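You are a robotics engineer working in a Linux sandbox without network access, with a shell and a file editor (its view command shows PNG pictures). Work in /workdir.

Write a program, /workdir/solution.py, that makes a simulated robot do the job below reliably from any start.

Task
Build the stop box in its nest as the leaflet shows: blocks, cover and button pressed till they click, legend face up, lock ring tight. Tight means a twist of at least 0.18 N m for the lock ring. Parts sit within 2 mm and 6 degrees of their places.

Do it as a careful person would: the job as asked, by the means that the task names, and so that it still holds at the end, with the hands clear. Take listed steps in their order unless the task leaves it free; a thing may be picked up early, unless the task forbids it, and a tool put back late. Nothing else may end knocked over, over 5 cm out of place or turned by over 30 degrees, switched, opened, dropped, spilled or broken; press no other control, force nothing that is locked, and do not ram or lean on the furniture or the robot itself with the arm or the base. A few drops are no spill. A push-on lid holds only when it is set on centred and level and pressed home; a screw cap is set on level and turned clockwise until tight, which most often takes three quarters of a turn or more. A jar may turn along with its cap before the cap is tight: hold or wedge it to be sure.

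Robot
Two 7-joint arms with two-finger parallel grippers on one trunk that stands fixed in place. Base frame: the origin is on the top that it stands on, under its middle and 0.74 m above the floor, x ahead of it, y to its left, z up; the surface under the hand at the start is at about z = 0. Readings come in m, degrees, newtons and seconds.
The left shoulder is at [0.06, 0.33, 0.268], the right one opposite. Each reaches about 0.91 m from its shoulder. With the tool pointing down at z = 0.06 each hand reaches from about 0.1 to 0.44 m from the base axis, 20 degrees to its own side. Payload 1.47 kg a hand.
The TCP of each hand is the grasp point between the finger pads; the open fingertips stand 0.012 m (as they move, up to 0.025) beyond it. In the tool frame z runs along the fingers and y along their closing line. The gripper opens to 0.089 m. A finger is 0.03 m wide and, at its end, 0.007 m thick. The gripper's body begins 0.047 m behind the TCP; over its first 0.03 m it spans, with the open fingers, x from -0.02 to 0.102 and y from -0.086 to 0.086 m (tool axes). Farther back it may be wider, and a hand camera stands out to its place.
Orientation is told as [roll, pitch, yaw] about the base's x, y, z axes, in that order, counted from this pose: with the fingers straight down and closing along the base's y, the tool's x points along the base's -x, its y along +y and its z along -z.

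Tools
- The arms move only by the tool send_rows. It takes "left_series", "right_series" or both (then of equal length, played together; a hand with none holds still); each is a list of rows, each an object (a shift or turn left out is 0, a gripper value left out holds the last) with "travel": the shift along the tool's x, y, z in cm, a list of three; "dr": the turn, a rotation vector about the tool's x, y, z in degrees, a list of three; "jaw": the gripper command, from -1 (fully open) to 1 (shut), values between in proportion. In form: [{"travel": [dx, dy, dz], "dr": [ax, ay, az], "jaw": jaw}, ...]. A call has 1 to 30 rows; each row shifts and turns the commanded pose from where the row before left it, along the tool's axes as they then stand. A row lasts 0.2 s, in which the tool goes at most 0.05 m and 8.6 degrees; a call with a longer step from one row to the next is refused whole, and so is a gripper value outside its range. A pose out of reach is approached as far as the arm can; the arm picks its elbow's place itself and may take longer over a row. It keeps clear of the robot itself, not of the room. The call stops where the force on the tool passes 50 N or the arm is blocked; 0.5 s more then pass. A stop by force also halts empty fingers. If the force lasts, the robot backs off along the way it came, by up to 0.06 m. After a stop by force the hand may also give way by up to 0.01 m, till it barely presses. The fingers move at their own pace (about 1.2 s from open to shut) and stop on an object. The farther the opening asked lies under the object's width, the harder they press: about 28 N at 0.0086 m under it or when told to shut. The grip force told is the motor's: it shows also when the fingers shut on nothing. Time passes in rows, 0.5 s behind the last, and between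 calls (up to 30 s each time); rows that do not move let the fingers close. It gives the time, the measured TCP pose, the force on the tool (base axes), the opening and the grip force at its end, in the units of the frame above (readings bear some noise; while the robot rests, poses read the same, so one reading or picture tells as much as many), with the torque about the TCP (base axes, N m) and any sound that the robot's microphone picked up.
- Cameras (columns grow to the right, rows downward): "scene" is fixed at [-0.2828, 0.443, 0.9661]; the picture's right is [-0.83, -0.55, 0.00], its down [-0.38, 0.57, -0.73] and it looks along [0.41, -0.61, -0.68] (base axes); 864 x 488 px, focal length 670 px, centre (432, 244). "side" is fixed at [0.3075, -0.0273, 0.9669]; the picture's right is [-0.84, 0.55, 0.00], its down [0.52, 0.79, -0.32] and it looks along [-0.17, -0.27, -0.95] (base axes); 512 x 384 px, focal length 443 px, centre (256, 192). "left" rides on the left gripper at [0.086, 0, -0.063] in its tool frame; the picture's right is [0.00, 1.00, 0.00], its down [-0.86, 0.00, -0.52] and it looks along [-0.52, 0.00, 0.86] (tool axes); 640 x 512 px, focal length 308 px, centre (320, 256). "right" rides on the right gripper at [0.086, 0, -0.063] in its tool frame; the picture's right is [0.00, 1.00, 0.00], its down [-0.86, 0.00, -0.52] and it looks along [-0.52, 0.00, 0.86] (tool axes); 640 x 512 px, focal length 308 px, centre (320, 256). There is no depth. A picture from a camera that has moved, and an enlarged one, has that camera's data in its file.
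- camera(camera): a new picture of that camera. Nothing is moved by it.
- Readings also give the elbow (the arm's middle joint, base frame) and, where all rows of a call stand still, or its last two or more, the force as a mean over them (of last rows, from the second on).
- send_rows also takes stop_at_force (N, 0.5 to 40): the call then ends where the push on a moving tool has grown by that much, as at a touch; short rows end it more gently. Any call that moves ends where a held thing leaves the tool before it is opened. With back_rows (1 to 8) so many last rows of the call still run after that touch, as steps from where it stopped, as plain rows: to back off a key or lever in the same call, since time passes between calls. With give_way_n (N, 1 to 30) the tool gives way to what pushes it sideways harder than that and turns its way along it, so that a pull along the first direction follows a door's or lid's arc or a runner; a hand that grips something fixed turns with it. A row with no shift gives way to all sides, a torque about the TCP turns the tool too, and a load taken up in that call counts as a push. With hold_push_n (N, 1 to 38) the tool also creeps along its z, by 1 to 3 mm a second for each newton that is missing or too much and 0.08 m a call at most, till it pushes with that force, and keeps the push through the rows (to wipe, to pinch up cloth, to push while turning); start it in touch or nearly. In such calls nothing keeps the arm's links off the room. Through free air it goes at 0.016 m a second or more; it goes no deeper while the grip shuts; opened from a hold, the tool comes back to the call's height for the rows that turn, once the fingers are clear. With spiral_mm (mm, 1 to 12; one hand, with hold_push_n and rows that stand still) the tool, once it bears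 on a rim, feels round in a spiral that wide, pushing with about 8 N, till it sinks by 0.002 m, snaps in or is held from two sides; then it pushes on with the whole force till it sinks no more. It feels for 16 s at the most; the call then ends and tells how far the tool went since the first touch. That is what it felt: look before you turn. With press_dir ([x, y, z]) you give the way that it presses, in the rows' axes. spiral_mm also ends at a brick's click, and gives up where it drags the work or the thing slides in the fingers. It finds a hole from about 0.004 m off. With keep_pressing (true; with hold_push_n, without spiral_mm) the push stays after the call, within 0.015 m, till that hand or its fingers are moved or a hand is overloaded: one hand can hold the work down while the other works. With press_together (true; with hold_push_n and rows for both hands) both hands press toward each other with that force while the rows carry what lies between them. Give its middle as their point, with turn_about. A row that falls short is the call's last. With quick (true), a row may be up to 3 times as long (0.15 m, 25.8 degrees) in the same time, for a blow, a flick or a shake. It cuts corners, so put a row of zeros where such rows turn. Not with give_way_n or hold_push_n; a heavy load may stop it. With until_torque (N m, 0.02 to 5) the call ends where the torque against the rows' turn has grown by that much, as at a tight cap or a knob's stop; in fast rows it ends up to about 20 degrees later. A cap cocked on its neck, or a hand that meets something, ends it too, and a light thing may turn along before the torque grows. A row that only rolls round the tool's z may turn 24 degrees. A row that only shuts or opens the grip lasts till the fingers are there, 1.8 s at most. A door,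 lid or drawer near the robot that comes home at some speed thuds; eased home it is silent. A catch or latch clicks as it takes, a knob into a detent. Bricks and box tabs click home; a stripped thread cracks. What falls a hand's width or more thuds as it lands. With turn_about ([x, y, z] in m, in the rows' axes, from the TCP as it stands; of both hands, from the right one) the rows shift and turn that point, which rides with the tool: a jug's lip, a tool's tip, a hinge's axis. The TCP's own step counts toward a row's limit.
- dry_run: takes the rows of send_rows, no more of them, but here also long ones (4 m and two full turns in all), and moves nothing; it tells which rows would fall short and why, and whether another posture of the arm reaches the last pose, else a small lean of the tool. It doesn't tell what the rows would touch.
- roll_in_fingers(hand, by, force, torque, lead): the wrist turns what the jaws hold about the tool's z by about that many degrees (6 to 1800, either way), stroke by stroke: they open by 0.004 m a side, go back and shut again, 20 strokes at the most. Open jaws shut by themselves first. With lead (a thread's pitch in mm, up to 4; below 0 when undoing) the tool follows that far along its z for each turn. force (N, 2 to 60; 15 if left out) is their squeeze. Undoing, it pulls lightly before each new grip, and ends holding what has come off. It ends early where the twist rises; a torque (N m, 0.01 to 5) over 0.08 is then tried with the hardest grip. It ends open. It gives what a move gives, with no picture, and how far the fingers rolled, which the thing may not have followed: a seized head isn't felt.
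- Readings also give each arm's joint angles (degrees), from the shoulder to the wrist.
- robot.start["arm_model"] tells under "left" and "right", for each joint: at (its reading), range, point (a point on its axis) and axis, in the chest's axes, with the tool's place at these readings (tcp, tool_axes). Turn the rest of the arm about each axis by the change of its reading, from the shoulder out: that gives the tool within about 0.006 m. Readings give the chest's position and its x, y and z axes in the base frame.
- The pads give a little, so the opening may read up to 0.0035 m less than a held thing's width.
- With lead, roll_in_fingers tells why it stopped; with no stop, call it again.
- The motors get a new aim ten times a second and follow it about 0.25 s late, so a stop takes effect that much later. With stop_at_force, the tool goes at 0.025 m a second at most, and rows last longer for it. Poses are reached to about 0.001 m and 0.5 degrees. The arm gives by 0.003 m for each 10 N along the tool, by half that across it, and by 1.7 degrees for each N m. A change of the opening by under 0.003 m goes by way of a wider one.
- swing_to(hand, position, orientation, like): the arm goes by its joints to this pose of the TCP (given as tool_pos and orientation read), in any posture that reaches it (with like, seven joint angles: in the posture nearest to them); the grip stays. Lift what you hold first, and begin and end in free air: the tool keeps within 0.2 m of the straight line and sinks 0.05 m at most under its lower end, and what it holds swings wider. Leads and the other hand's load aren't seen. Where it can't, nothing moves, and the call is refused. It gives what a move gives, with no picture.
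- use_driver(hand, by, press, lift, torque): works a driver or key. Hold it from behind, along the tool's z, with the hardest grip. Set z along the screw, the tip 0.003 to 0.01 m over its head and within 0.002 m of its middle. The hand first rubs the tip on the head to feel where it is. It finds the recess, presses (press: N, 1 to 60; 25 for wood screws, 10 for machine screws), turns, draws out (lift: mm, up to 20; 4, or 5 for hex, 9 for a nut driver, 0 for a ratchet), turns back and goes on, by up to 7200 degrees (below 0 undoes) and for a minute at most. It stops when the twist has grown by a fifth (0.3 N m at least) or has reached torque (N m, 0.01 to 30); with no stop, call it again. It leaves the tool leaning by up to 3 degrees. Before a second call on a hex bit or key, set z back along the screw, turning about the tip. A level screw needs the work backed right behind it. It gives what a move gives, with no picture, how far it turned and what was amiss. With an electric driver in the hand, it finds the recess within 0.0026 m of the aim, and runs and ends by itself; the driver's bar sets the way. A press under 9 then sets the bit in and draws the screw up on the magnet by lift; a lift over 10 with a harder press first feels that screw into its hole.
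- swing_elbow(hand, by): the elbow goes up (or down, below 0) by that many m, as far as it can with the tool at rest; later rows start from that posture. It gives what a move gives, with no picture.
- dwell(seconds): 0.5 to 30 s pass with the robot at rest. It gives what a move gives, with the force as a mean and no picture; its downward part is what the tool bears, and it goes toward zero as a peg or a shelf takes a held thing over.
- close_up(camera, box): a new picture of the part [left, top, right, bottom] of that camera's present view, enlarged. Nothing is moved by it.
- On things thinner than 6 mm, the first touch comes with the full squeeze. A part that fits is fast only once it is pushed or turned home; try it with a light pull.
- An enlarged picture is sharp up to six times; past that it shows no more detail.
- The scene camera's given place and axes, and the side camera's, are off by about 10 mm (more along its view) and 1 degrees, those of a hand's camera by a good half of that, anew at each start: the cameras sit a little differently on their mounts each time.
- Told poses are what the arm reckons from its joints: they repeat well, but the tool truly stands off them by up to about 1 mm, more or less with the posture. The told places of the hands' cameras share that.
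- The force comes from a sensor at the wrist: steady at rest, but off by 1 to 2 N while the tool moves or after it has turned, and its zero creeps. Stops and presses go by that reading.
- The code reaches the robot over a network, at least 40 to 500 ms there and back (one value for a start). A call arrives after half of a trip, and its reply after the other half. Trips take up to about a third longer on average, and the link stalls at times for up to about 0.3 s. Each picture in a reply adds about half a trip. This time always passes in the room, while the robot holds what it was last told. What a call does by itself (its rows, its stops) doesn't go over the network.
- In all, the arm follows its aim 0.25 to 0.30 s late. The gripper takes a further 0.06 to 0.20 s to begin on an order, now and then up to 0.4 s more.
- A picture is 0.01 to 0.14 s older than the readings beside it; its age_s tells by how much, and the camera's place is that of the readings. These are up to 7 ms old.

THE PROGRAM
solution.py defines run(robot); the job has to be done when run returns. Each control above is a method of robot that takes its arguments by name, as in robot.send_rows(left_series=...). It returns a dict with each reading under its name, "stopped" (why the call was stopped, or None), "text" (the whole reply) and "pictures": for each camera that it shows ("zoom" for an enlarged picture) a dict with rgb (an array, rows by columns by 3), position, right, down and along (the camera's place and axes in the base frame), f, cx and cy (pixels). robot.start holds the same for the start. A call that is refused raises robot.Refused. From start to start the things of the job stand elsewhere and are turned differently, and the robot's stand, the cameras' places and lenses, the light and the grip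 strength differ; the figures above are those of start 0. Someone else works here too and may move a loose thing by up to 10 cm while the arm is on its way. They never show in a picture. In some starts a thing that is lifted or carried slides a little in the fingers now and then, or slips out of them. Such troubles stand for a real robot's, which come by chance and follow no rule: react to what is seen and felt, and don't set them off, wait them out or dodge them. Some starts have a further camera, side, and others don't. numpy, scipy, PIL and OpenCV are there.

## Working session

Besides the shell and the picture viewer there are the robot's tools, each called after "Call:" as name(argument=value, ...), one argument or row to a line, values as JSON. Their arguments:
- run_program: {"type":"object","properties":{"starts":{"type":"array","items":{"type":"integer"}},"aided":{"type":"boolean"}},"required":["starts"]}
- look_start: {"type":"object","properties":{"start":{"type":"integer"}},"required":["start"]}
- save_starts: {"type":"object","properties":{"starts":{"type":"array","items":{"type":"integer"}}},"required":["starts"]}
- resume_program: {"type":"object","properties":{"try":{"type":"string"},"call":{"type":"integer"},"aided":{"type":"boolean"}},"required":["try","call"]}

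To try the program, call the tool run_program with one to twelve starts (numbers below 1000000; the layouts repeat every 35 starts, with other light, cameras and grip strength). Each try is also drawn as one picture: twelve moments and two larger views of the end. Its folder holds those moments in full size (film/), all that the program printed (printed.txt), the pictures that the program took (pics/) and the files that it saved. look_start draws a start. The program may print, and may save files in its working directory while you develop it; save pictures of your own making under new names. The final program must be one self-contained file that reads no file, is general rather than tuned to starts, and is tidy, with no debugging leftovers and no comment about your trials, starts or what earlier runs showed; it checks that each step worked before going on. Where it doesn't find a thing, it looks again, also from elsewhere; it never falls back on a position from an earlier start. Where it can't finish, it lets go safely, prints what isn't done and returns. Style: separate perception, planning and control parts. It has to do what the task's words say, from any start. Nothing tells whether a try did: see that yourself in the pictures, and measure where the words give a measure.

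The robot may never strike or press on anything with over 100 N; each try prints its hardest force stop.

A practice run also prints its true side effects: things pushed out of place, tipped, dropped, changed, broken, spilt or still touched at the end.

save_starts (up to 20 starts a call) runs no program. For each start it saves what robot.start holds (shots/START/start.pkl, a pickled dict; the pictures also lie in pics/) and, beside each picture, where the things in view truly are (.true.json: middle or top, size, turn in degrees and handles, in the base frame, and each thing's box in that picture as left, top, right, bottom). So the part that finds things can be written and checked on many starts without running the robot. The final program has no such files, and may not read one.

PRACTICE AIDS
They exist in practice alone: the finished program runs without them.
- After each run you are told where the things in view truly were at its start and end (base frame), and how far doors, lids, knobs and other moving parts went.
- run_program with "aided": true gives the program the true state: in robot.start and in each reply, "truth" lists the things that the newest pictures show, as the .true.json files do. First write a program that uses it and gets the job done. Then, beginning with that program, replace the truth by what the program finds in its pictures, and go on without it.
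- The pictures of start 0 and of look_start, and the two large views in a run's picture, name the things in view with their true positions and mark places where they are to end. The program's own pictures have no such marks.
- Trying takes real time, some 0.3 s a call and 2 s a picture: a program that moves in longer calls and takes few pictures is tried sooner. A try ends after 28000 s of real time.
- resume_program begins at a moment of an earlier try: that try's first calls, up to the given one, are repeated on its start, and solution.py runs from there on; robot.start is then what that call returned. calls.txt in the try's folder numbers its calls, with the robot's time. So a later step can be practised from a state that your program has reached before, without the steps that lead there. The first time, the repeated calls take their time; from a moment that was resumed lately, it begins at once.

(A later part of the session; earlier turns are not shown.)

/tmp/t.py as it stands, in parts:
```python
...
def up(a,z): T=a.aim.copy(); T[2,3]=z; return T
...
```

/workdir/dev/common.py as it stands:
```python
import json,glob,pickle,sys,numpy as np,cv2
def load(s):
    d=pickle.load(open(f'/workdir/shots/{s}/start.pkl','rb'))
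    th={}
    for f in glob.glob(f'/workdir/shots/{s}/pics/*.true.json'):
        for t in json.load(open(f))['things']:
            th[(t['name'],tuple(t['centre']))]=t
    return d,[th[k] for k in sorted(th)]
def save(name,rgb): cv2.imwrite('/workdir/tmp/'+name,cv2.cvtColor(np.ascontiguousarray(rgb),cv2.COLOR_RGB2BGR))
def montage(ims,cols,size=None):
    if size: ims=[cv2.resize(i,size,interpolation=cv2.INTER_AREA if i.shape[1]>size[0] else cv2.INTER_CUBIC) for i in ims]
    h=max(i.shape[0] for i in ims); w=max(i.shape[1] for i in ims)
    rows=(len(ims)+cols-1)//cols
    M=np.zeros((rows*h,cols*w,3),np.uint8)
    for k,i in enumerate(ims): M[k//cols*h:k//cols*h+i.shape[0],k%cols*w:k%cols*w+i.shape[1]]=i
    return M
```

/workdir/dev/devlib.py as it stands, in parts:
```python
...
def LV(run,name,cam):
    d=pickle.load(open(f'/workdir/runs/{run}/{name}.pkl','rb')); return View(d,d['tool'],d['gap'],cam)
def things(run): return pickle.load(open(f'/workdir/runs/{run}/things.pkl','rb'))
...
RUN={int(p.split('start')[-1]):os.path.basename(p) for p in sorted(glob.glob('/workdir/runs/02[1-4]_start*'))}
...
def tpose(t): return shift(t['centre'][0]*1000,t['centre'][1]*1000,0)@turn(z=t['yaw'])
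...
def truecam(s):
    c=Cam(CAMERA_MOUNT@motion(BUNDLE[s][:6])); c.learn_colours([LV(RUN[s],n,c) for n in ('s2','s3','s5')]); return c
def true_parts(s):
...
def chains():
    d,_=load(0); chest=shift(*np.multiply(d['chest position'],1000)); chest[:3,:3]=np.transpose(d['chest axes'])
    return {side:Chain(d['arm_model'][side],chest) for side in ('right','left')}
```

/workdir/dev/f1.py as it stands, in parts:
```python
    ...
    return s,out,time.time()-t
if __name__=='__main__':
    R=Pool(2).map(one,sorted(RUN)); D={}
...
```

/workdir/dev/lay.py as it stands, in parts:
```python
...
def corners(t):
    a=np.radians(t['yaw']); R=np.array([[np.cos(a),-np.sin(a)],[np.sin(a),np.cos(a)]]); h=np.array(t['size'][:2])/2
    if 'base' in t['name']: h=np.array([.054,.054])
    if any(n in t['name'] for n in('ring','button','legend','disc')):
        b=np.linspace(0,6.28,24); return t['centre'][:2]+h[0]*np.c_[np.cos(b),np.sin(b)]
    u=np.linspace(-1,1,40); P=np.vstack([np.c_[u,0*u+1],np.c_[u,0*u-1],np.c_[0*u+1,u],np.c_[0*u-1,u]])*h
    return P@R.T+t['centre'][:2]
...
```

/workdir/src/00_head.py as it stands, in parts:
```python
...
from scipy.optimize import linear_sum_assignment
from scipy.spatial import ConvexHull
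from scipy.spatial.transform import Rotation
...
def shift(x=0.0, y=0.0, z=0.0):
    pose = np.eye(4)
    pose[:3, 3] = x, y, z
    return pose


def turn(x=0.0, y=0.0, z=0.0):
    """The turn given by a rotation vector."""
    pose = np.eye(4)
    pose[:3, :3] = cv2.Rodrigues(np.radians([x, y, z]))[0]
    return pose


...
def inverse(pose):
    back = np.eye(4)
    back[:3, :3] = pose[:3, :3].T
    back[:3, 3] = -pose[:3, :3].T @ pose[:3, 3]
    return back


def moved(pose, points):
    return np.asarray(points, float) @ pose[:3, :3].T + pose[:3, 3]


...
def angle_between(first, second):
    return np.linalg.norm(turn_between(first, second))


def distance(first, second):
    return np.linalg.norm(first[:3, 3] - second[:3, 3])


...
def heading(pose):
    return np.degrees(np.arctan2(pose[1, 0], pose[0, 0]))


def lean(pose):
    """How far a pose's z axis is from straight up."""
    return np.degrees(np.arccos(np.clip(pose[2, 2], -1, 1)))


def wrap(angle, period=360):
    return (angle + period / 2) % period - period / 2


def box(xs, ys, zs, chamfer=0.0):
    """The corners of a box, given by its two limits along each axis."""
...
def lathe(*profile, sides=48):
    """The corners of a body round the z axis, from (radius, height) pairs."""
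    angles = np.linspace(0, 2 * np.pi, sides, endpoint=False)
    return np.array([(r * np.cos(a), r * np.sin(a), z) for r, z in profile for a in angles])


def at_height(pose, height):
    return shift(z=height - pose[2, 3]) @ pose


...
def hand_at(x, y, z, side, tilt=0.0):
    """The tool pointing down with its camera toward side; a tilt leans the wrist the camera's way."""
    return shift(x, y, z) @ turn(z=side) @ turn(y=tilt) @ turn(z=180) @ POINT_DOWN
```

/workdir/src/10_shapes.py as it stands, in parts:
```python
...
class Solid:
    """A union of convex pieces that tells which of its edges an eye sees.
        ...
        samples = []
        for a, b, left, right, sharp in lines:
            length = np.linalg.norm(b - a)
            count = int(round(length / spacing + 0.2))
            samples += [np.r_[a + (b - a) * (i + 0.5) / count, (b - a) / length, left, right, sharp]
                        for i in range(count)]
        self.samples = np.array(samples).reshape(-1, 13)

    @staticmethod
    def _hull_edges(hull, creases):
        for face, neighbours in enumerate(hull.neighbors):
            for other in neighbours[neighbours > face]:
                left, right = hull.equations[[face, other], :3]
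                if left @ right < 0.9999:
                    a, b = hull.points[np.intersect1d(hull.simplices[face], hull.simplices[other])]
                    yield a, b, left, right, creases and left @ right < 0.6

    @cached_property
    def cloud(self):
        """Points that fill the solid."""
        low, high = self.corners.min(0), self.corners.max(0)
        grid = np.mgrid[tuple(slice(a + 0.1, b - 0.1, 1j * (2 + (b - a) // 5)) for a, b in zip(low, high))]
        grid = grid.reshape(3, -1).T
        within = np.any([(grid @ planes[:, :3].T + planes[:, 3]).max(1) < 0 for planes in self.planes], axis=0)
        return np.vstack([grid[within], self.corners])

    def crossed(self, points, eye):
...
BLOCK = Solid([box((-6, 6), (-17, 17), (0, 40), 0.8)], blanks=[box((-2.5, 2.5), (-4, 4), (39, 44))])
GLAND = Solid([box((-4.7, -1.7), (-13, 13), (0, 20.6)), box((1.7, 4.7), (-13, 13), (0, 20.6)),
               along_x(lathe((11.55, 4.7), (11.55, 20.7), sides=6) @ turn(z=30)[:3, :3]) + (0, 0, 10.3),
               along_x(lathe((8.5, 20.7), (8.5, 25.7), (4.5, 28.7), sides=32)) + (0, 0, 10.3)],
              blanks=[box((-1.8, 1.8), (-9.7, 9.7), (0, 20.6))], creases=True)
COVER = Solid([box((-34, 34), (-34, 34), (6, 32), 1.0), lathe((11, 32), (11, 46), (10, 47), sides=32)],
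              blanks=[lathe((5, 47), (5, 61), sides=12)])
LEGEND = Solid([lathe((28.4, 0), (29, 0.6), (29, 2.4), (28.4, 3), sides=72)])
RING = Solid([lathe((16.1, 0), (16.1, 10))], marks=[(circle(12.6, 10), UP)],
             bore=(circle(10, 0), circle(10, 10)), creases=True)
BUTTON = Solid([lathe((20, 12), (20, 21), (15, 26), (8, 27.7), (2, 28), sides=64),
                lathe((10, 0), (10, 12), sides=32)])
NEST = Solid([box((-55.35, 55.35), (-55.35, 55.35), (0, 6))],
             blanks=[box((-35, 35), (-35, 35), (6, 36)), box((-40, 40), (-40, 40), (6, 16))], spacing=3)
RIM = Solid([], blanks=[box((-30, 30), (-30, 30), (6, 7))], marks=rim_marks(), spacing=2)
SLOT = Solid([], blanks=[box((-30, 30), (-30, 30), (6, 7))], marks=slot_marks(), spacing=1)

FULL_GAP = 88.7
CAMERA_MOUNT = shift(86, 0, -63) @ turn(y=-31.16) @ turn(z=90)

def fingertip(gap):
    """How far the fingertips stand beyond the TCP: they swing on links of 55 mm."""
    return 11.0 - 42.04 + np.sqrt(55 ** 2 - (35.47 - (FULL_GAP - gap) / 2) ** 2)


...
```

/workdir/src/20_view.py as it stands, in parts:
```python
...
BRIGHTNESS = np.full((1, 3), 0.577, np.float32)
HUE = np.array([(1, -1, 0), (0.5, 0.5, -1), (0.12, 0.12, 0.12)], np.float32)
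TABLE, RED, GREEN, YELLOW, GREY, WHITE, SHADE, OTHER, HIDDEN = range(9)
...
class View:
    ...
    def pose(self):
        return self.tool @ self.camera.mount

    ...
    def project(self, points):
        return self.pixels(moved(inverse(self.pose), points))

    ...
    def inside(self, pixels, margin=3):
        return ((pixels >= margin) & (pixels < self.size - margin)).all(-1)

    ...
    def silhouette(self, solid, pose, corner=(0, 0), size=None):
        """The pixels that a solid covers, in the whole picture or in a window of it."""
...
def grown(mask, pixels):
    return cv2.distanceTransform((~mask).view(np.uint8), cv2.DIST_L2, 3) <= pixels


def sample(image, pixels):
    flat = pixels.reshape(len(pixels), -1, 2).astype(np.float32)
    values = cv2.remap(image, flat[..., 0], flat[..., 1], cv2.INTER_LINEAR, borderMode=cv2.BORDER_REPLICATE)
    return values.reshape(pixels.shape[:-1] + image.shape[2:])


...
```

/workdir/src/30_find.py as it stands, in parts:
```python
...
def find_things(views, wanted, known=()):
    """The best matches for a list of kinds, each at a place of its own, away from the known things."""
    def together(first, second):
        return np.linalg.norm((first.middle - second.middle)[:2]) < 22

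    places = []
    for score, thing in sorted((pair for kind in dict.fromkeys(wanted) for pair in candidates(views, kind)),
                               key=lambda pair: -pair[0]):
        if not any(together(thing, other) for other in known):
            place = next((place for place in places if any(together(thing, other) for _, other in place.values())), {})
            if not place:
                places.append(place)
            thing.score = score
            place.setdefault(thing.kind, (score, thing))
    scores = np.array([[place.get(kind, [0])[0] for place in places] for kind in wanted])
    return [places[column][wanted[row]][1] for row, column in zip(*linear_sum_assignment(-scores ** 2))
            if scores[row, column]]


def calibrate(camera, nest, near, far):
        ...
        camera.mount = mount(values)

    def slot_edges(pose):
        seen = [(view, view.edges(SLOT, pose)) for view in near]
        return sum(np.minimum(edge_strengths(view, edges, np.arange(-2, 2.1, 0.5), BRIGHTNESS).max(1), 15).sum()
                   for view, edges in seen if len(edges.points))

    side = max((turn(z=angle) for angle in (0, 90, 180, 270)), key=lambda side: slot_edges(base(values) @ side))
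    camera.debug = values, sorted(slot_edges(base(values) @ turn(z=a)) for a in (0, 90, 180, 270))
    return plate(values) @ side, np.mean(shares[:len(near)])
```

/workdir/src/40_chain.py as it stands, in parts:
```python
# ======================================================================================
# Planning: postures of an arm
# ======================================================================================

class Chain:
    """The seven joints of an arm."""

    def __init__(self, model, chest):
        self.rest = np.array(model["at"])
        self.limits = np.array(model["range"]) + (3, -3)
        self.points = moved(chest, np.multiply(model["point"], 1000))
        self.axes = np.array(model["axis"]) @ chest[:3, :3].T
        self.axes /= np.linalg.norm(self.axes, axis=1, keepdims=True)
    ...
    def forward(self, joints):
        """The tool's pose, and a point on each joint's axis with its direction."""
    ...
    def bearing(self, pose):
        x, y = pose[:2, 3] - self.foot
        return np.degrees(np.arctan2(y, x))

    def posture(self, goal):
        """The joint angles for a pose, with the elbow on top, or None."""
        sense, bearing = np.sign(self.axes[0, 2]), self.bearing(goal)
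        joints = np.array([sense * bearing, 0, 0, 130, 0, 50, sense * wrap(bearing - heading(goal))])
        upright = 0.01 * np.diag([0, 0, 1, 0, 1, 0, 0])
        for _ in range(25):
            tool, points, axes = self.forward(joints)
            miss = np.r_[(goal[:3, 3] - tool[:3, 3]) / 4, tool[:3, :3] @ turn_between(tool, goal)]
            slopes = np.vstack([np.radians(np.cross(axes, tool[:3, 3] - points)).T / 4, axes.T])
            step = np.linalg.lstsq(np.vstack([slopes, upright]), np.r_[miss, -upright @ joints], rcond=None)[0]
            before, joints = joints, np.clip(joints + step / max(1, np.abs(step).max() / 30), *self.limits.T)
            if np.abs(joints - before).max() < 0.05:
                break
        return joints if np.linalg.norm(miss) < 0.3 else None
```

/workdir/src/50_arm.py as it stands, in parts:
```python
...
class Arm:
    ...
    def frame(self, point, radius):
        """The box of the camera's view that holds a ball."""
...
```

```bash
cd /workdir && cat > src/25_kinds.py <<'E'
# ======================================================================================
# The things of the job
# ======================================================================================

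@dataclass(eq=False)
class Grip:
    """A way to hold a part: where the fingertips go and to which side the camera stands, in its frame."""
    tips: tuple
    side: float
    width: float
    opening: float

    def tool(self, tilt=0.0):
        """The tool's pose in the part's frame. A tilted finger holds with its lower corner."""
        corner = shift(z=6.3 * abs(np.sin(np.radians(tilt))))
        return corner @ hand_at(*self.tips, self.side, tilt) @ shift(-8 * np.sign(tilt), 0, -fingertip(self.width))


@dataclass(eq=False)
class Kind:
    """A kind of thing: how it looks, how it may lie on the table, and how it is held."""
    name: str
    solid: Solid
    colours: tuple = ()
    channels: np.ndarray = None
    period: float = 0  # the least turn about its z axis that leaves it the same; 0 for a round one
    grips: tuple = ()  # to fit it with
    spare_grips: tuple = ()  # to move it with, where they differ
    rests: tuple = (np.eye(4),)

    def alike(self, pose):
        """The poses that look the same as this one."""
        return [pose @ turn(z=angle) for angle in np.arange(0, 360, self.period or 15)]


@dataclass(eq=False)
class Thing:
    kind: Kind
    pose: np.ndarray

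    @property
    def middle(self):
        return moved(self.pose, self.kind.solid.middle)

    @property
    def cloud(self):
        return moved(self.pose, self.kind.solid.cloud)


BLOCK_GRIPS = (Grip((7, 0, 31), 0, 34, 48),), (Grip((0, 0, 20), 0, 34, 52), Grip((0, 0, 20), 90, 12, 32))
GLAND_GRIPS = (tuple(Grip((21.5, 0, 3.5), side, 23.1, 38) for side in (0, 180)),
               (*(Grip((0, 0, 3.5), side, 26, 44) for side in (0, 180)),
                *(Grip((12, 0, 3.5), side, 33.4, 52) for side in (90, -90))))
KINDS = {kind.name: kind for kind in (
    Kind("nest", NEST, (GREY, WHITE), HUE, 90),
    Kind("stand", STAND),
    Kind("red block", BLOCK, (RED,), HUE, 180, *BLOCK_GRIPS),
    Kind("green block", BLOCK, (GREEN,), HUE, 180, *BLOCK_GRIPS),
    Kind("gland", GLAND, (GREY, SHADE), BRIGHTNESS, 360, *GLAND_GRIPS),
    Kind("cover", COVER, (YELLOW,), HUE, 90, (Grip((0, 0, 14), 0, 68, 84),)),
    Kind("legend", LEGEND, (YELLOW,), HUE, 0, (Grip((0, 0, -1.5), 0, 58, 74),), rests=(shift(z=16), np.eye(4))),
    Kind("ring", RING, (GREY, SHADE), BRIGHTNESS, 0, (Grip((0, 0, 3), 0, 32.8, 48),)),
    Kind("button", BUTTON, (RED,), HUE, 0, (Grip((0, 0, 10), 0, 39.2, 56),)))}


E
python3 - <<'E'
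s=open('/workdir/src/10_shapes.py').read()
s=s.replace('''RIM = Solid(''','''STAND = Solid([], blanks=[box((-28, 28), (-28, 28), (0, 7)), lathe((16, 7), (16, 16), sides=12),
                          lathe((11, 16), (11, 22), sides=12)])
RIM = Solid(''',1)
s=s.replace('''    return 11.0 - 42.04 + np.sqrt(55 ** 2 - (35.47 - (FULL_GAP - gap) / 2) ** 2)''','''    return np.sqrt(55 ** 2 - (35.47 - (FULL_GAP - gap) / 2) ** 2) - 31.04''')
open('/workdir/src/10_shapes.py','w').write(s)
s=open('/workdir/src/30_find.py').read()
s=s.replace("            thing.score = score\n","            thing.score = score  #D\n").replace("for a in (0, 90, 180, 270))\n","for a in (0, 90, 180, 270))  #D\n")
open('/workdir/src/30_find.py','w').write(s.rstrip('\n')+'\n\n\n')
s=open('/workdir/src/40_chain.py').read()
s=s.replace('''        """The joint angles for a pose, with the elbow on top, or None."""''','''        """The joint angles for a pose, or None. The elbow is on top, and leans a little when tightly folded."""''')
s=s.replace('''        upright = 0.01 * np.diag([0, 0, 1, 0, 1, 0, 0])
''','')
s=s.replace('''            step = np.linalg.lstsq(np.vstack([slopes, upright]), np.r_[miss, -upright @ joints], rcond=None)[0]
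''','''            elbow = np.clip(165 - joints[3], -12, 0) - joints[2]
            step = np.linalg.lstsq(np.vstack([slopes, 0.01 * np.eye(7)[2]]), np.r_[miss, 0.01 * elbow], rcond=None)[0]
''')
open('/workdir/src/40_chain.py','w').write(s)
E
cat > src/35_room.py <<'E'
class Room:
    """What stands on the table besides the job's things: the space that no picture has shown to be empty."""
    CELL, LEVEL, TALLEST = 8, 12, 300

    def __init__(self):
        self.cells = np.moveaxis(np.mgrid[-160:800:self.CELL, -880:600:self.CELL], 0, -1).astype(float)
        self.heights = np.full(self.cells.shape[:2], self.TALLEST)
        self.cloud = TRUNK.cloud

    def carve(self, views, things):
        """Clears the space through which the views see the table or a known thing."""
        for view in views:
            clear = ndimage.binary_opening(np.isin(view.colours, (TABLE, SHADE)), iterations=3)
            for thing in things:
                clear |= grown(view.silhouette(thing.kind.solid, thing.pose), 4)
            seam = 15 * view.focal / view.pose[2, 3]
            clear = ~grown(~grown(clear, seam), seam) & (view.colours != HIDDEN)
            for level in range(0, self.TALLEST, self.LEVEL):
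                pixels = view.project(np.insert(self.cells, 2, level, axis=2)).round().astype(int)
                empty = view.inside(pixels) & (self.heights > level)
                empty[empty] = clear[pixels[empty][:, 1], pixels[empty][:, 0]]
                self.heights[empty] = level
        lowest = ndimage.minimum_filter(self.heights, 3)
        layers = [np.insert(self.cells[(lowest <= level) & (level <= self.heights)], 2, level, axis=1)
                  for level in range(self.LEVEL, self.TALLEST + 1, self.LEVEL)]
        self.cloud = np.vstack([TRUNK.cloud, *layers])


E
python3 - <<'E'
s=open('/workdir/src/10_shapes.py').read()
s=s.replace('''
FULL_GAP = 88.7''','''TRUNK = Solid([], blanks=[box((-60, 78), (-26, 26), (100, 127)), lathe((20, 0), (20, 600), sides=12)])

FULL_GAP = 88.7''',1)
open('/workdir/src/10_shapes.py','w').write(s)
E
cat > dev/r1.py <<'E'
from devlib import *
from multiprocessing import Pool
def build(s):
    cam=truecam(s); vs=[LV(RUN[s],n,cam) for n in ('s0','s1','s2','s3','s4','s5')]
    th=[Thing(KINDS[n],T) for n,S,T in true_parts(s)]
    th+=[Thing(KINDS['stand'],at_height(t.pose,0)) for t in th if t.kind.name=='legend']
    r=Room(); r.carve(vs,th); return r,th
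def one(s):
    r,th=build(s)
    im=cv2.applyColorMap((r.heights*255/300).astype(np.uint8),cv2.COLORMAP_JET)[...,::-1].copy(); im[r.heights==0]=255
    im=cv2.resize(im,None,fx=3,fy=3,interpolation=cv2.INTER_NEAREST)
    px=lambda p:(int((p[1]+880)/8*3+1),int((p[0]+160)/8*3+1))
    for t in th: cv2.fillConvexPoly(im,cv2.convexHull(np.array([px(p) for p in t.cloud])),(0,0,0))
    for t in things(RUN[s]):
        if 'size' in t and any(k in t['name'] for k in('leaflet','joint','disc','goggles')):
            c=moved(tpose(t),box(*[(-500*a,500*a) for a in t['size']])); cv2.polylines(im,[cv2.convexHull(np.array([px(p) for p in c]))],True,(255,0,255))
    im=im[::-1,::-1].copy(); cv2.putText(im,str(s),(5,25),0,.8,(255,255,255),2)
    return im,len(r.cloud)
if __name__=='__main__':
    R=Pool(2).map(one,[int(a) for a in sys.argv[1:]]); print([r[1] for r in R]); save('o.png',montage([r[0] for r in R],3))
E
cd dev; export OMP_NUM_THREADS=1; time python3 r1.py 0 1 3 5 14 27 31 32 33
```

```text
[38755, 38546, 40276, 37799, 40501, 40131, 41239, 38415, 38205]
real	0m4.020s
user	0m5.775s
sys	0m0.554s
```

View /workdir/tmp/o.png

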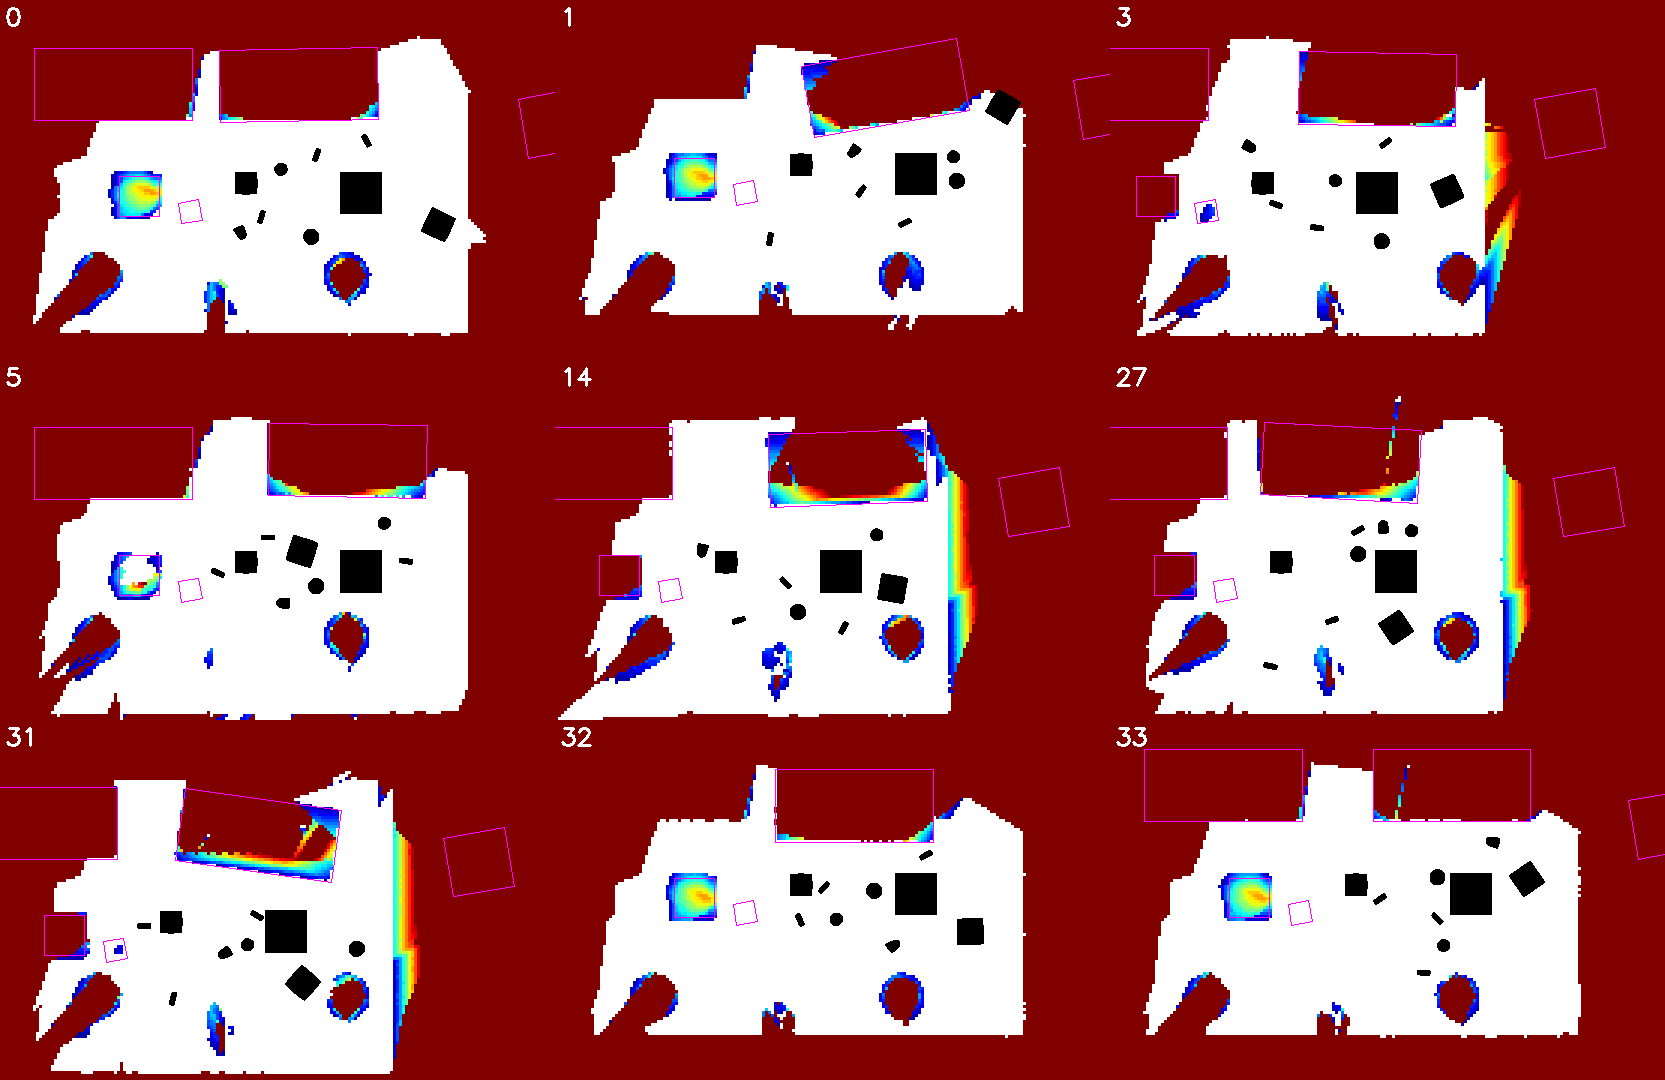

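```bash
cd /workdir && python3 - <<'E'
s=open('/workdir/src/35_room.py').read()
a=s.index("            clear = ndimage.binary_opening"); b=s.index("            for level in range(0, self.TALLEST")
s=s[:a]+'''            clear = self.clear_pixels(view, things)
'''+s[b:]
s=s.replace('''    def carve(self''','''    @staticmethod
    def clear_pixels(view, things):
        """Where a view shows the table with its white tape, or a known thing with its shadow."""
        scale = view.focal / view.pose[2, 3]
        clear = grown(~grown(view.colours != TABLE, 4), 4)
        for thing in things:
            clear |= grown(view.silhouette(thing.kind.solid, thing.pose), 8 * scale)
        clear |= closed(clear, 18 * scale) & (view.colours == WHITE)
        return closed(clear, 6 * scale) & (view.colours != HIDDEN)

    def carve(self''')
open('/workdir/src/35_room.py','w').write(s)
s=open('/workdir/src/20_view.py').read()
s=s.replace('''def sample(image''','''def closed(mask, pixels):
    return ~grown(~grown(mask, pixels), pixels)


def sample(image''')
open('/workdir/src/20_view.py','w').write(s)
s=open('/workdir/src/10_shapes.py').read()
s=s.replace('''TRUNK = Solid([], blanks=[box((-60, 78), (-26, 26), (100, 127)), lathe((20, 0), (20, 600), sides=12)])''','''TRUNK = Solid([], blanks=[lathe((50, 0), (50, 62), sides=24), box((-60, 78), (-26, 26), (100, 127)),
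                          lathe((20, 0), (20, 600), sides=12)])''')
open('/workdir/src/10_shapes.py','w').write(s)
E
cd dev; export OMP_NUM_THREADS=1; sed -i 's/save(.o.png.,montage(\[r\[0\] for r in R\],3))/save("o.png",montage([r[0] for r in R],6,(330,216)) if len(R)>12 else montage([r[0] for r in R],3))/' r1.py; time python3 r1.py $(seq 0 34)
```

```text
[42575, 41876, 41570, 44187, 41467, 42474, 41819, 40682, 40570, 41464, 44273, 40663, 41238, 41231, 44506, 43324, 44360, 40688, 40686, 40690, 42129, 40911, 41713, 41742, 41206, 40881, 40938, 44577, 40702, 41359, 43082, 45642, 41715, 40697, 40556]
real	0m12.930s
user	0m20.583s
sys	0m0.880s
```

View /workdir/tmp/o.png

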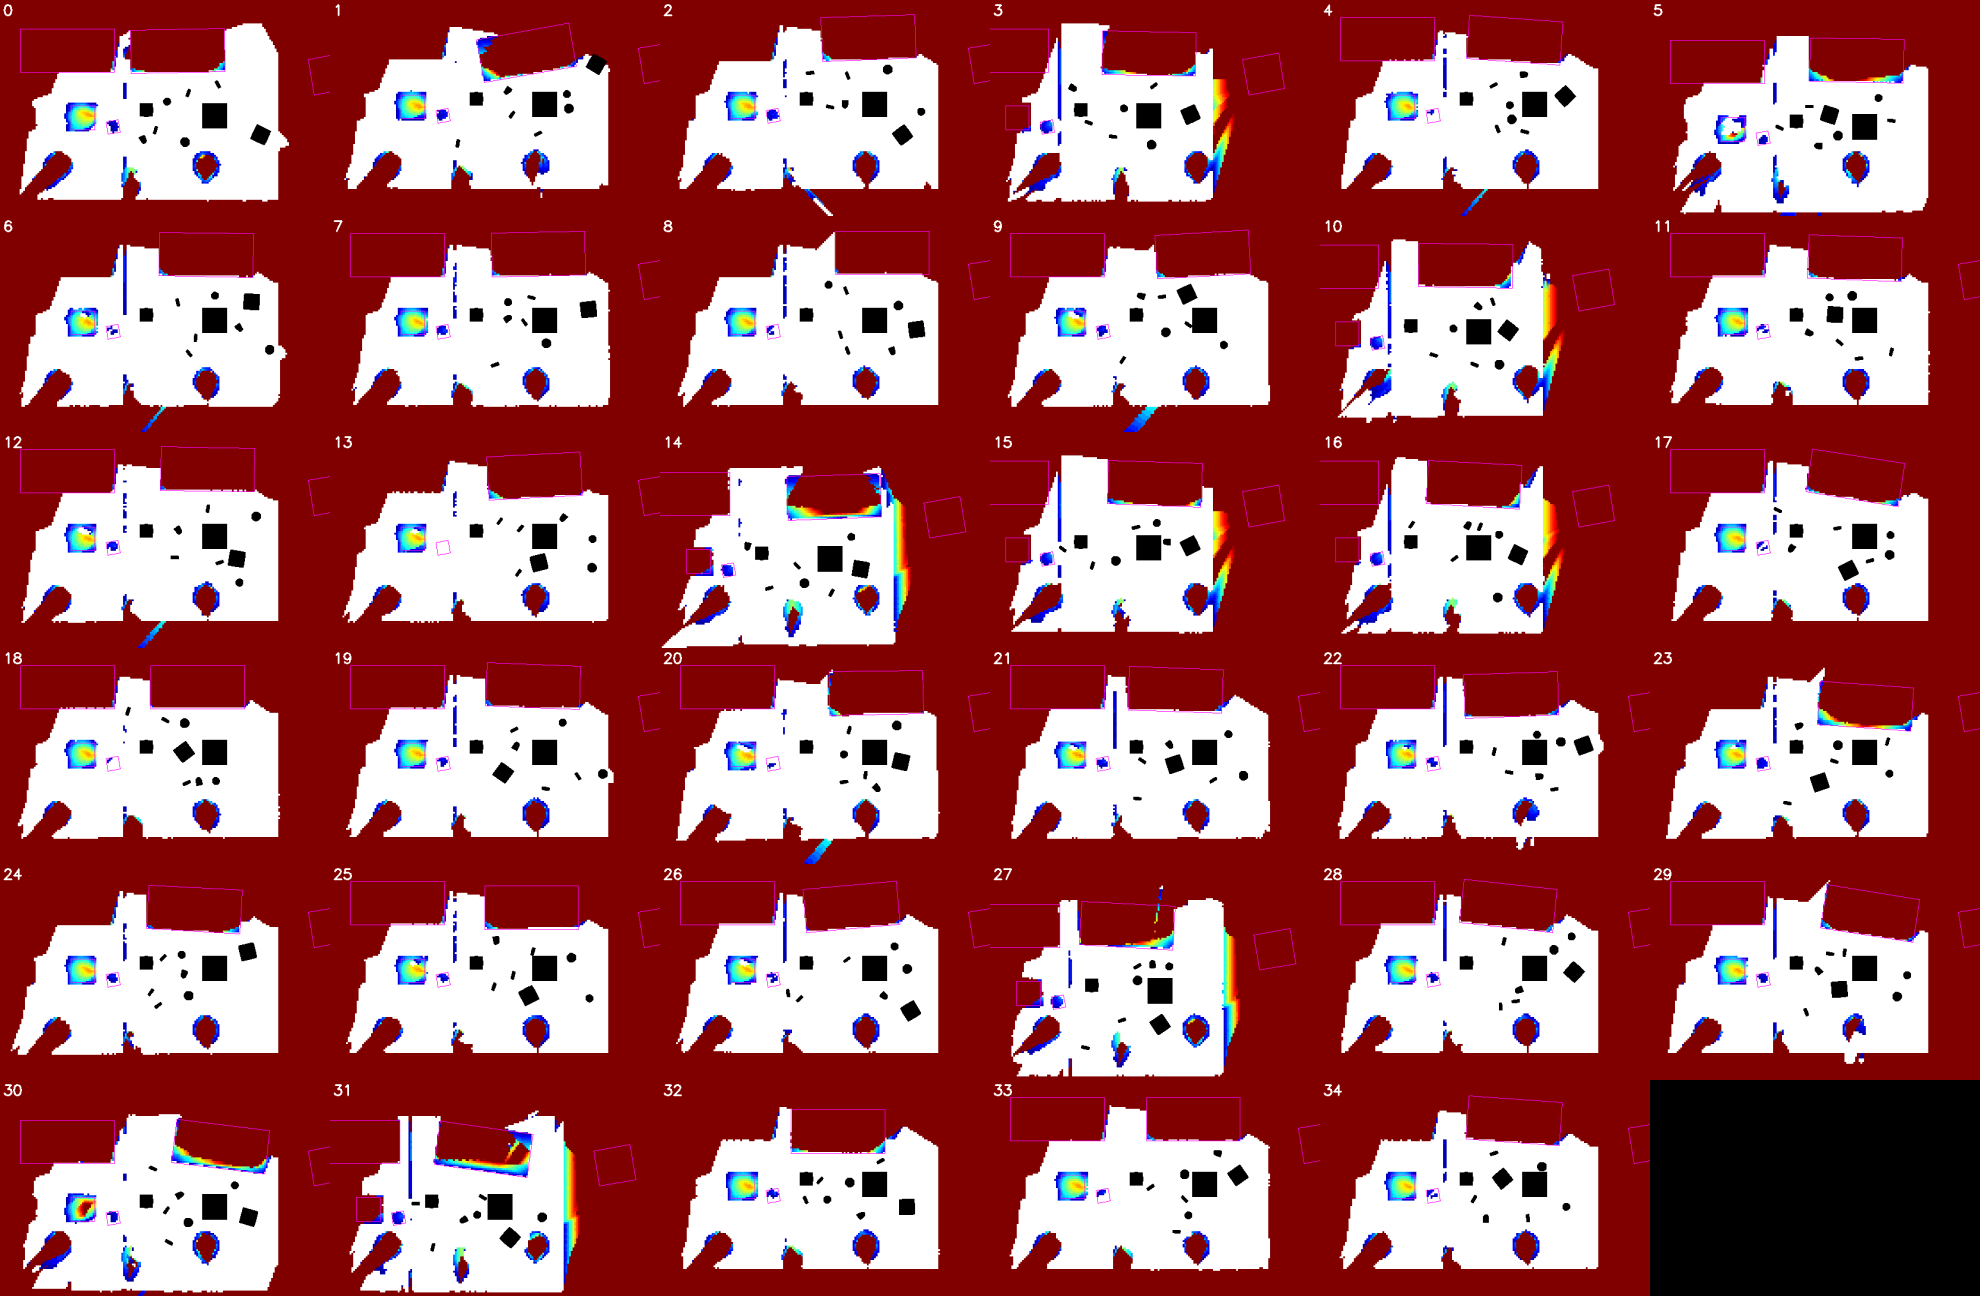

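```bash
cd /workdir && sed -i 's/closed(clear, 18 \* scale) & (view.colours == WHITE)/closed(clear, 18 * scale) \& np.isin(view.colours, (WHITE, GREY))/' src/35_room.py && python3 - <<'E'
s=open('/workdir/src/40_chain.py').read()
s=s.replace("# Planning: postures of an arm","# Planning: postures, grasps and routes")
s=s.rstrip('\n')+'''

    def reaches(self, goal):
        """Whether the arm can come down to a pose from above, with its links clear of the trunk.

        Near its foot it gains a little more by leaning its elbow.
        """
        outward = turn(z=self.bearing(goal))[:3, 0]
        if self.posture(goal) is None and self.posture(shift(*20 * outward) @ goal) is None:
            return False
        above = self.posture(at_height(goal, ROUTE_HEIGHTS[0]))
        if above is None:
            return False
        joints = self.forward(above)[1]
        return np.linalg.norm(np.linspace(joints[:-1, :2], joints[1:, :2], 12), axis=2).min() > 88


'''
s=s.replace('''class Chain:''','''ROUTE_HEIGHTS = (150, 200, 260, 330, 400)


class Chain:''')
open('/workdir/src/40_chain.py','w').write(s)
E
cat > src/45_plan.py <<'E'
def hand_boxes(gap, loaded=False):
    """The hand as boxes in the tool's frame, on its side of positive y: their low and high corners."""
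    tip, inner = fingertip(gap), gap / 2
    boxes = [((-15, 0, tip - 14), (15, inner + 7, tip)), ((-17.5, 0, tip - 40), (17.5, inner + 13, tip - 14)),
             ((-19, 0, -50), (19, inner + 26, tip - 40)), ((-22, 0, -100), (22, max(inner + 42, 60), -47)),
             ((-42, 0, -330), (42, 55, -90)), ((0, -22, -125), (104, 22, -55)), ((100, -22, -125), (118, 22, -70))]
    boxes = np.array(boxes + [((-36, 0, 0), (36, 36, 56))] * loaded, float)
    boxes[:, 0, 1] = -boxes[:, 1, 1]
    return boxes


def clearance(cloud, tool, boxes):
    """How far a cloud of points stays from the hand, up to 40; negative where it reaches in."""
    local = moved(inverse(tool), cloud)
    local = local[((local > boxes[:, 0].min(0) - 40) & (local < boxes[:, 1].max(0) + 40)).all(1), None]
    outside = np.maximum(boxes[:, 0] - local, local - boxes[:, 1])
    return np.min(np.linalg.norm(np.maximum(outside, 0), axis=2) + np.minimum(outside.max(2), 0), initial=40)


@dataclass(eq=False)
class Grasp:
    """Where a hand takes a part, whose pose is the one that the grip refers to."""
    side: str
    part: np.ndarray
    grip: Grip
    tool: np.ndarray
    final: bool  # whether the part can go from this grasp straight into the box

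    def resembles(self, other):
        return self.side == other.side and distance(self.tool, other.tool) < 15 \
            and angle_between(self.tool, other.tool) < 12


class Planner:
    """Chooses grasps, free places on the table and routes among the things and the room."""

    def __init__(self, chains):
        self.chains = chains
        self.room = Room()
        self.fixed, self.loose = [], []

    def obstacles(self, without=None, around=None):
        cloud = np.vstack([self.room.cloud, *(thing.cloud for thing in self.fixed + self.loose if thing is not without)])
        return cloud if around is None else cloud[np.linalg.norm(cloud[:, :2] - around[:2], axis=1) < 260]

    def merit(self, side, tool, gap, cloud):
        """Room round the hand counts most, then a wrist that is not wound up."""
        wound = abs(wrap(self.chains[side].bearing(tool) - heading(tool)))
        room = clearance(cloud, tool, hand_boxes(gap))
        return min(room, 20) + 2 * min(room, 4) - 0.01 * wound - 0.3 * max(wound - 130, 0)

    def grasp(self, thing, earlier=None, barred=()):
        """The best grasp of a part, or None. One like the earlier one is preferred."""
        kind, cloud, options = thing.kind, self.obstacles(thing, thing.middle), []
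        ways = [("right", grip, 0, True) for grip in kind.grips]
        ways += [(side, grip, tilt, False) for side in self.chains for grip in kind.spare_grips or kind.grips
                 for tilt in (0, 15, -15, 30, -30)]
        for side, grip, tilt, final in ways:
            for part in kind.alike(thing.pose)[::1 if final or kind.period else 2]:
                grasp = Grasp(side, part, grip, part @ grip.tool(tilt), final)
                bonus = 22 * final - 0.25 * abs(tilt) - 12 * (side == "left") + 5 * bool(earlier and grasp.resembles(earlier))
                if not any(grasp.resembles(other) for other in barred):
                    options.append((self.merit(side, grasp.tool, grip.opening, cloud) + bonus, grasp))
        options.sort(key=lambda option: -option[0])
        return next((grasp for _, grasp in options if self.chains[grasp.side].reaches(grasp.tool)), None)

    def free_place(self, side, load):
        """A pose on the open table at which a held part can be set down, and taken again by the right hand."""
        cloud = self.obstacles()
        spots = self.room.cells[::2, ::2].reshape(-1, 2)
        spots = spots[np.abs(np.linalg.norm(spots - self.chains["right"].foot, axis=1) - 370) < 120]
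        room = np.minimum(cKDTree(cloud[:, :2]).query(spots)[0], cKDTree(cloud[cloud[:, 2] > 90, :2]).query(spots)[0] - 30)
        merits = np.minimum(room, 85) - 0.05 * np.linalg.norm(spots - load.origin[:2, 3], axis=1)
        for spot in spots[np.argsort(-merits)[:200:5]]:
            near = self.obstacles(around=spot)
            poses = [shift(*spot) @ turn(z=angle) for angle in range(0, 360, 20)]
            for pose in sorted(poses, key=lambda pose: -self.merit(side, load.tool_for(pose), load.grip.opening, near)):
                if self.chains[side].reaches(load.tool_for(pose)):
                    return pose
        return None

    def route(self, side, start, goal, gap, loaded):
        """The lowest height at which the hand swings clear from above one pose to above another."""
        chain, cloud, boxes = self.chains[side], self.obstacles(), hand_boxes(gap, loaded)
        for height in ROUTE_HEIGHTS:
            ends = [chain.posture(at_height(pose, max(height, pose[2, 3]))) for pose in (start, goal)]
            if ends[0] is not None and ends[1] is not None:
                tall = cloud[cloud[:, 2] > height - 110]
                steps = np.linspace(*ends, 2 + int(np.abs(ends[1] - ends[0]).max() / 4))
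                rooms = [clearance(tall, chain.forward(joints)[0], boxes) for joints in steps]
                if min(rooms) >= min(25, max(min(rooms[0], rooms[-1]) - 2, 8)):
                    return height
        return ROUTE_HEIGHTS[-1]


@dataclass
class Load:
    """A part in a hand: its pose in the tool's frame, and where it lay."""
    kind: Kind
    grip: Grip
    held: np.ndarray
    origin: np.ndarray

    def tool_for(self, pose):
        return pose @ inverse(self.held)


E
sed -i 's/from scipy.spatial import ConvexHull/from scipy.spatial import ConvexHull, cKDTree/' src/00_head.py
cat > dev/p1.py <<'E'
from devlib import *
from multiprocessing import Pool
from r1 import build
import time
ORDER=['red block','green block','red block','gland','cover','legend','ring','button']
def one(s):
    r,th=build(s); P=Planner(chains()); P.room=r
    P.fixed=[t for t in th if t.kind.name in('nest','stand')]; P.loose=[t for t in th if t not in P.fixed]
    N=P.fixed[0].pose; out=[]; t0=time.time(); here=hand_at(*N[:2,3],130,90)
    for n in ORDER:
        t=[x for x in P.loose if x.kind.name==n][0]
        for k in range(3):
            g=P.grasp(t)
            if g is None: out.append(n+':NONE'); break
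            c=clearance(P.obstacles(t),g.tool,hand_boxes(g.grip.opening)); tilt=180-lean(g.tool)
            h=P.route(g.side,here,shift(z=55)@g.tool,g.grip.opening,False) if g.side=='right' else 0
            tag='%s(%d,%d) c%d h%d'%(n[:3],*t.pose[:2,3],c,h)
            if g.final:
                h2=P.route('right',g.tool,hand_at(*N[:2,3],130,90),g.grip.width,True)
                if c<8 or h>200 or h2>200 or k: out.append(tag+'/%d'%h2)
                break
            P.loose.remove(t); L=Load(t.kind,g.grip,inverse(g.tool)@g.part,g.part); pose=P.free_place(g.side,L)
            out.append(tag+' %s tilt%d w%d ->'%(g.side[0].upper(),round(tilt),g.grip.width))
            t=Thing(t.kind,pose); P.loose.append(t)
        P.loose.remove(t)
    return s,out,time.time()-t0
if __name__=='__main__':
    for s,out,t in Pool(2).map(one,[int(a) for a in sys.argv[1:]]): print(s,'%.0fs'%t,' | '.join(out).replace('-> |','->'))
E
cd dev; export OMP_NUM_THREADS=1; time python3 p1.py $(seq 0 34)
```

```text
0 2s red(422,-380) c34 h150 R tilt15 w12 -> red(416,-480) c40 h150/150 | leg(308,-60) c-3 h150/150 | but(166,-233) c40 h150 R tilt15 w39 -> but(272,-192) c40 h150/150
1 3s gre(203,-336) c40 h150 R tilt15 w34 -> gre(224,-528) c40 h150/150 | gla(403,-206) c2 h330/330 | cov(512,-597) c-25 h330/400 | leg(358,-60) c-3 h330/400 | rin(379,-465) c12 h260/260
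2 2s red(473,-76) c29 h260/400 | leg(358,-60) c-3 h150/150 | but(489,-424) c3 h330/260
3 1s red(416,-138) c13 h150 R tilt30 w12 -> red(144,144) c40 h150/150 | leg(308,190) c-3 h150/150
4 2s red(212,-321) c24 h150 R tilt15 w34 -> red(224,-528) c40 h150/150 | gre(418,-182) c35 h260 R tilt0 w12 -> gre(416,-176) c40 h150/150 | gla(464,-306) c20 h260 R tilt15 w33 -> gla(416,-192) c22 h150/150 | leg(358,-60) c-3 h150/150
5 2s gla(147,-169) c34 h150 R tilt15 w26 -> gla(192,48) c39 h150/150 | leg(258,-60) c-3 h150/150 | but(194,-246) c27 h150 R tilt15 w39 -> but(272,-192) c40 h150/150
6 2s gre(187,-250) c20 h150 R tilt15 w12 -> gre(272,-176) c40 h150/150 | leg(358,-60) c-3 h150/150 | rin(443,-367) c19 h260/260 | but(203,-612) c3 h260/260
7 2s leg(358,-60) c-3 h150/150 | but(231,-373) c26 h150 R tilt15 w39 -> but(240,-512) c40 h150/150
8 2s red(199,-244) c36 h150 R tilt15 w12 -> red(208,-128) c40 h150/150 | gla(208,-440) c27 h150 R tilt15 w33 -> gla(288,-224) c38 h150/150 | leg(358,-60) c-3 h150/150 | rin(491,-159) c26 h330/400
9 2s cov(450,-286) c24 h330/150 | leg(358,-60) c-3 h150/150
10 2s gre(416,-178) c5 h260/150 | leg(308,190) c-3 h150/150 | but(137,-207) c30 h150 R tilt15 w39 -> but(304,-256) c40 h150/150
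11 2s red(236,-253) c40 h150 R tilt15 w12 -> red(176,-96) c40 h150/150 | red(164,-340) c13 h150 R tilt30 w34 -> red(240,-512) c40 h150/150 | leg(358,-60) c-3 h150/150
12 2s red(217,-388) c19 h150 R tilt15 w12 -> red(176,-96) c40 h150/150 | leg(358,-60) c-3 h150/150 | rin(128,-477) c35 h150 R tilt15 w32 -> rin(224,-528) c23 h150/150
13 2s red(171,-247) c27 h150 R tilt15 w34 -> red(272,-192) c40 h150/150 | gla(424,-456) c5 h260/260 | cov(216,-340) c25 h150 R tilt15 w68 -> cov(288,-224) c37 h150/150 | leg(358,-60) c-3 h150/150
14 2s gre(83,-172) c40 h150 R tilt15 w34 -> gre(304,16) c40 h150/150 | cov(188,-303) c37 h150 R tilt30 w68 -> cov(224,-16) c40 h150/150 | leg(258,140) c-3 h150/150
15 1s gla(308,-207) c22 h150 R tilt0 w26 -> gla(336,32) c40 h150/150 | leg(308,190) c-3 h150/150
16 2s cov(252,-291) c22 h150 R tilt15 w68 -> cov(320,-304) c25 h150/150 | leg(308,190) c-3 h150/150 | but(62,-200) c40 h150 R tilt30 w39 -> but(304,-256) c40 h150/150
17 2s red(225,-389) c32 h150 R tilt15 w34 -> red(272,-192) c40 h150/150 | red(450,24) c40 h260/400 | cov(182,-293) c40 h150 R tilt30 w68 -> cov(288,-224) c37 h150/150 | leg(358,-60) c-3 h150/150
18 3s red(477,-145) c2 h260/260 | gre(516,23) c31 h330/400 | red(197,-240) c23 h150 R tilt30 w12 -> red(240,-144) c40 h150/150 | gla(193,-296) c22 h150 R tilt30 w33 -> gla(240,-144) c28 h150/150 | leg(358,-60) c-3 h150/150 | rin(206,-371) c35 h150 R tilt15 w32 -> rin(240,-512) c40 h150/150
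19 4s red(172,-370) c24 h0 L tilt0 w34 -> red(224,-48) c40 h150/150 | leg(358,-60) c-3 h150/150 | rin(466,-446) c19 h260/260 | but(238,-627) c8 h150 R tilt15 w39 -> but(224,-544) c26 h150/150
20 3s red(233,-324) c30 h150 R tilt15 w12 -> red(240,-128) c40 h150/150 | gre(202,-228) c40 h150 R tilt15 w34 -> gre(240,-144) c40 h150/150 | red(433,-251) c0 h330/260 | gla(182,-366) c23 h150 R tilt30 w26 -> gla(240,-144) c40 h150/150 | leg(358,-60) c-3 h150/150 | but(453,-465) c13 h330/260
21 2s red(210,-404) c40 h150 R tilt15 w12 -> red(336,-544) c40 h150/150 | leg(358,-60) c-3 h150/150 | rin(414,-472) c26 h260/260
22 2s red(169,-454) c40 h150 R tilt15 w12 -> red(240,-512) c40 h150/150 | gla(224,-376) c20 h150 R tilt15 w33 -> gla(240,-512) c38 h150/150 | leg(358,-60) c-3 h150/150 | rin(412,-376) c5 h260/260 | but(380,-483) c25 h260/260
23 2s red(381,-468) c25 h330 R tilt15 w12 -> red(320,-544) c17 h330/330 | gla(447,-61) c35 h330/400 | leg(358,-60) c-3 h330/330
24 2s cov(407,-513) c21 h260/260 | leg(358,-60) c-3 h150/150 | but(212,-249) c40 h150 R tilt15 w39 -> but(288,-224) c40 h150/150
25 1s cov(212,-294) c38 h150 R tilt15 w68 -> cov(288,-224) c37 h150/150 | leg(358,-60) c-3 h150/150 | but(381,-486) c28 h260/260
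26 2s gla(218,-398) c34 h150 R tilt15 w33 -> gla(288,-224) c38 h150/150 | cov(144,-527) c40 h260/260 | leg(358,-60) c-3 h150/150 | rin(431,-455) c26 h330/330
27 3s gre(103,5) c2 h150/200 | red(-19,169) c13 h0 L tilt15 w34 -> red(-32,144) c40 h0 L tilt0 w34 -> red(-32,144) c23 h0 L tilt0 w12 -> cov(84,-166) c28 h150 R tilt15 w68 -> cov(192,0) c30 h150/150 | leg(258,140) c-3 h150/150
28 2s red(187,-281) c23 h150 R tilt30 w34 -> red(272,-192) c40 h150/150 | gre(454,-228) c19 h150 R tilt0 w12 -> gre(400,-224) c40 h150/150 | red(164,-213) c40 h150 R tilt15 w34 -> red(208,-128) c40 h150/150 | gla(240,-305) c19 h150 R tilt15 w33 -> gla(288,-224) c40 h150/150 | leg(358,-60) c-3 h150/150 | but(416,-452) c20 h330/330
29 2s cov(240,-252) c30 h150 R tilt15 w68 -> cov(288,-224) c37 h150/150 | leg(358,-60) c-3 h150/150 | rin(303,-556) c30 h260/260
30 2s red(76,-161) c37 h150 R tilt15 w12 -> red(192,48) c40 h150/150 | gre(404,-89) c31 h260/260 | leg(258,-60) c-3 h150/150 | but(164,-247) c32 h150 R tilt30 w39 -> but(272,-192) c40 h150/150
31 2s gre(54,136) c40 h150 R tilt30 w12 -> gre(64,144) c40 h150 R tilt15 w12 -> gre(64,144) c40 h150 R tilt15 w12 -> cov(96,-211) c20 h400 R tilt30 w68 -> cov(288,-16) c40 h150/150 | leg(258,140) c-3 h150/150 | but(187,-354) c25 h150 R tilt30 w39 -> but(208,-16) c40 h150/150
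32 2s gre(351,-120) c13 h260/260 | red(437,-392) c14 h330/330 | gla(189,-295) c27 h150 R tilt30 w26 -> gla(176,-96) c30 h150/150 | leg(358,-60) c-3 h330/330
33 2s gre(123,-239) c24 h150 R tilt30 w12 -> gre(208,-128) c40 h150/150 | gla(469,-434) c3 h330 R tilt30 w26 -> gla(240,-512) c30 h150/150 | leg(358,-60) c-3 h150/150 | rin(196,-293) c40 h150 R tilt15 w32 -> rin(288,-208) c40 h150/150
34 3s gre(183,-335) c19 h0 L tilt0 w12 -> gre(192,-48) c40 h150/150 | red(471,-183) c11 h150 R tilt30 w12 -> red(240,-64) c40 h150/150 | leg(358,-60) c-3 h150/150 | but(412,-398) c7 h260/260
real	0m52.391s
user	1m32.403s
sys	0m0.445s
```

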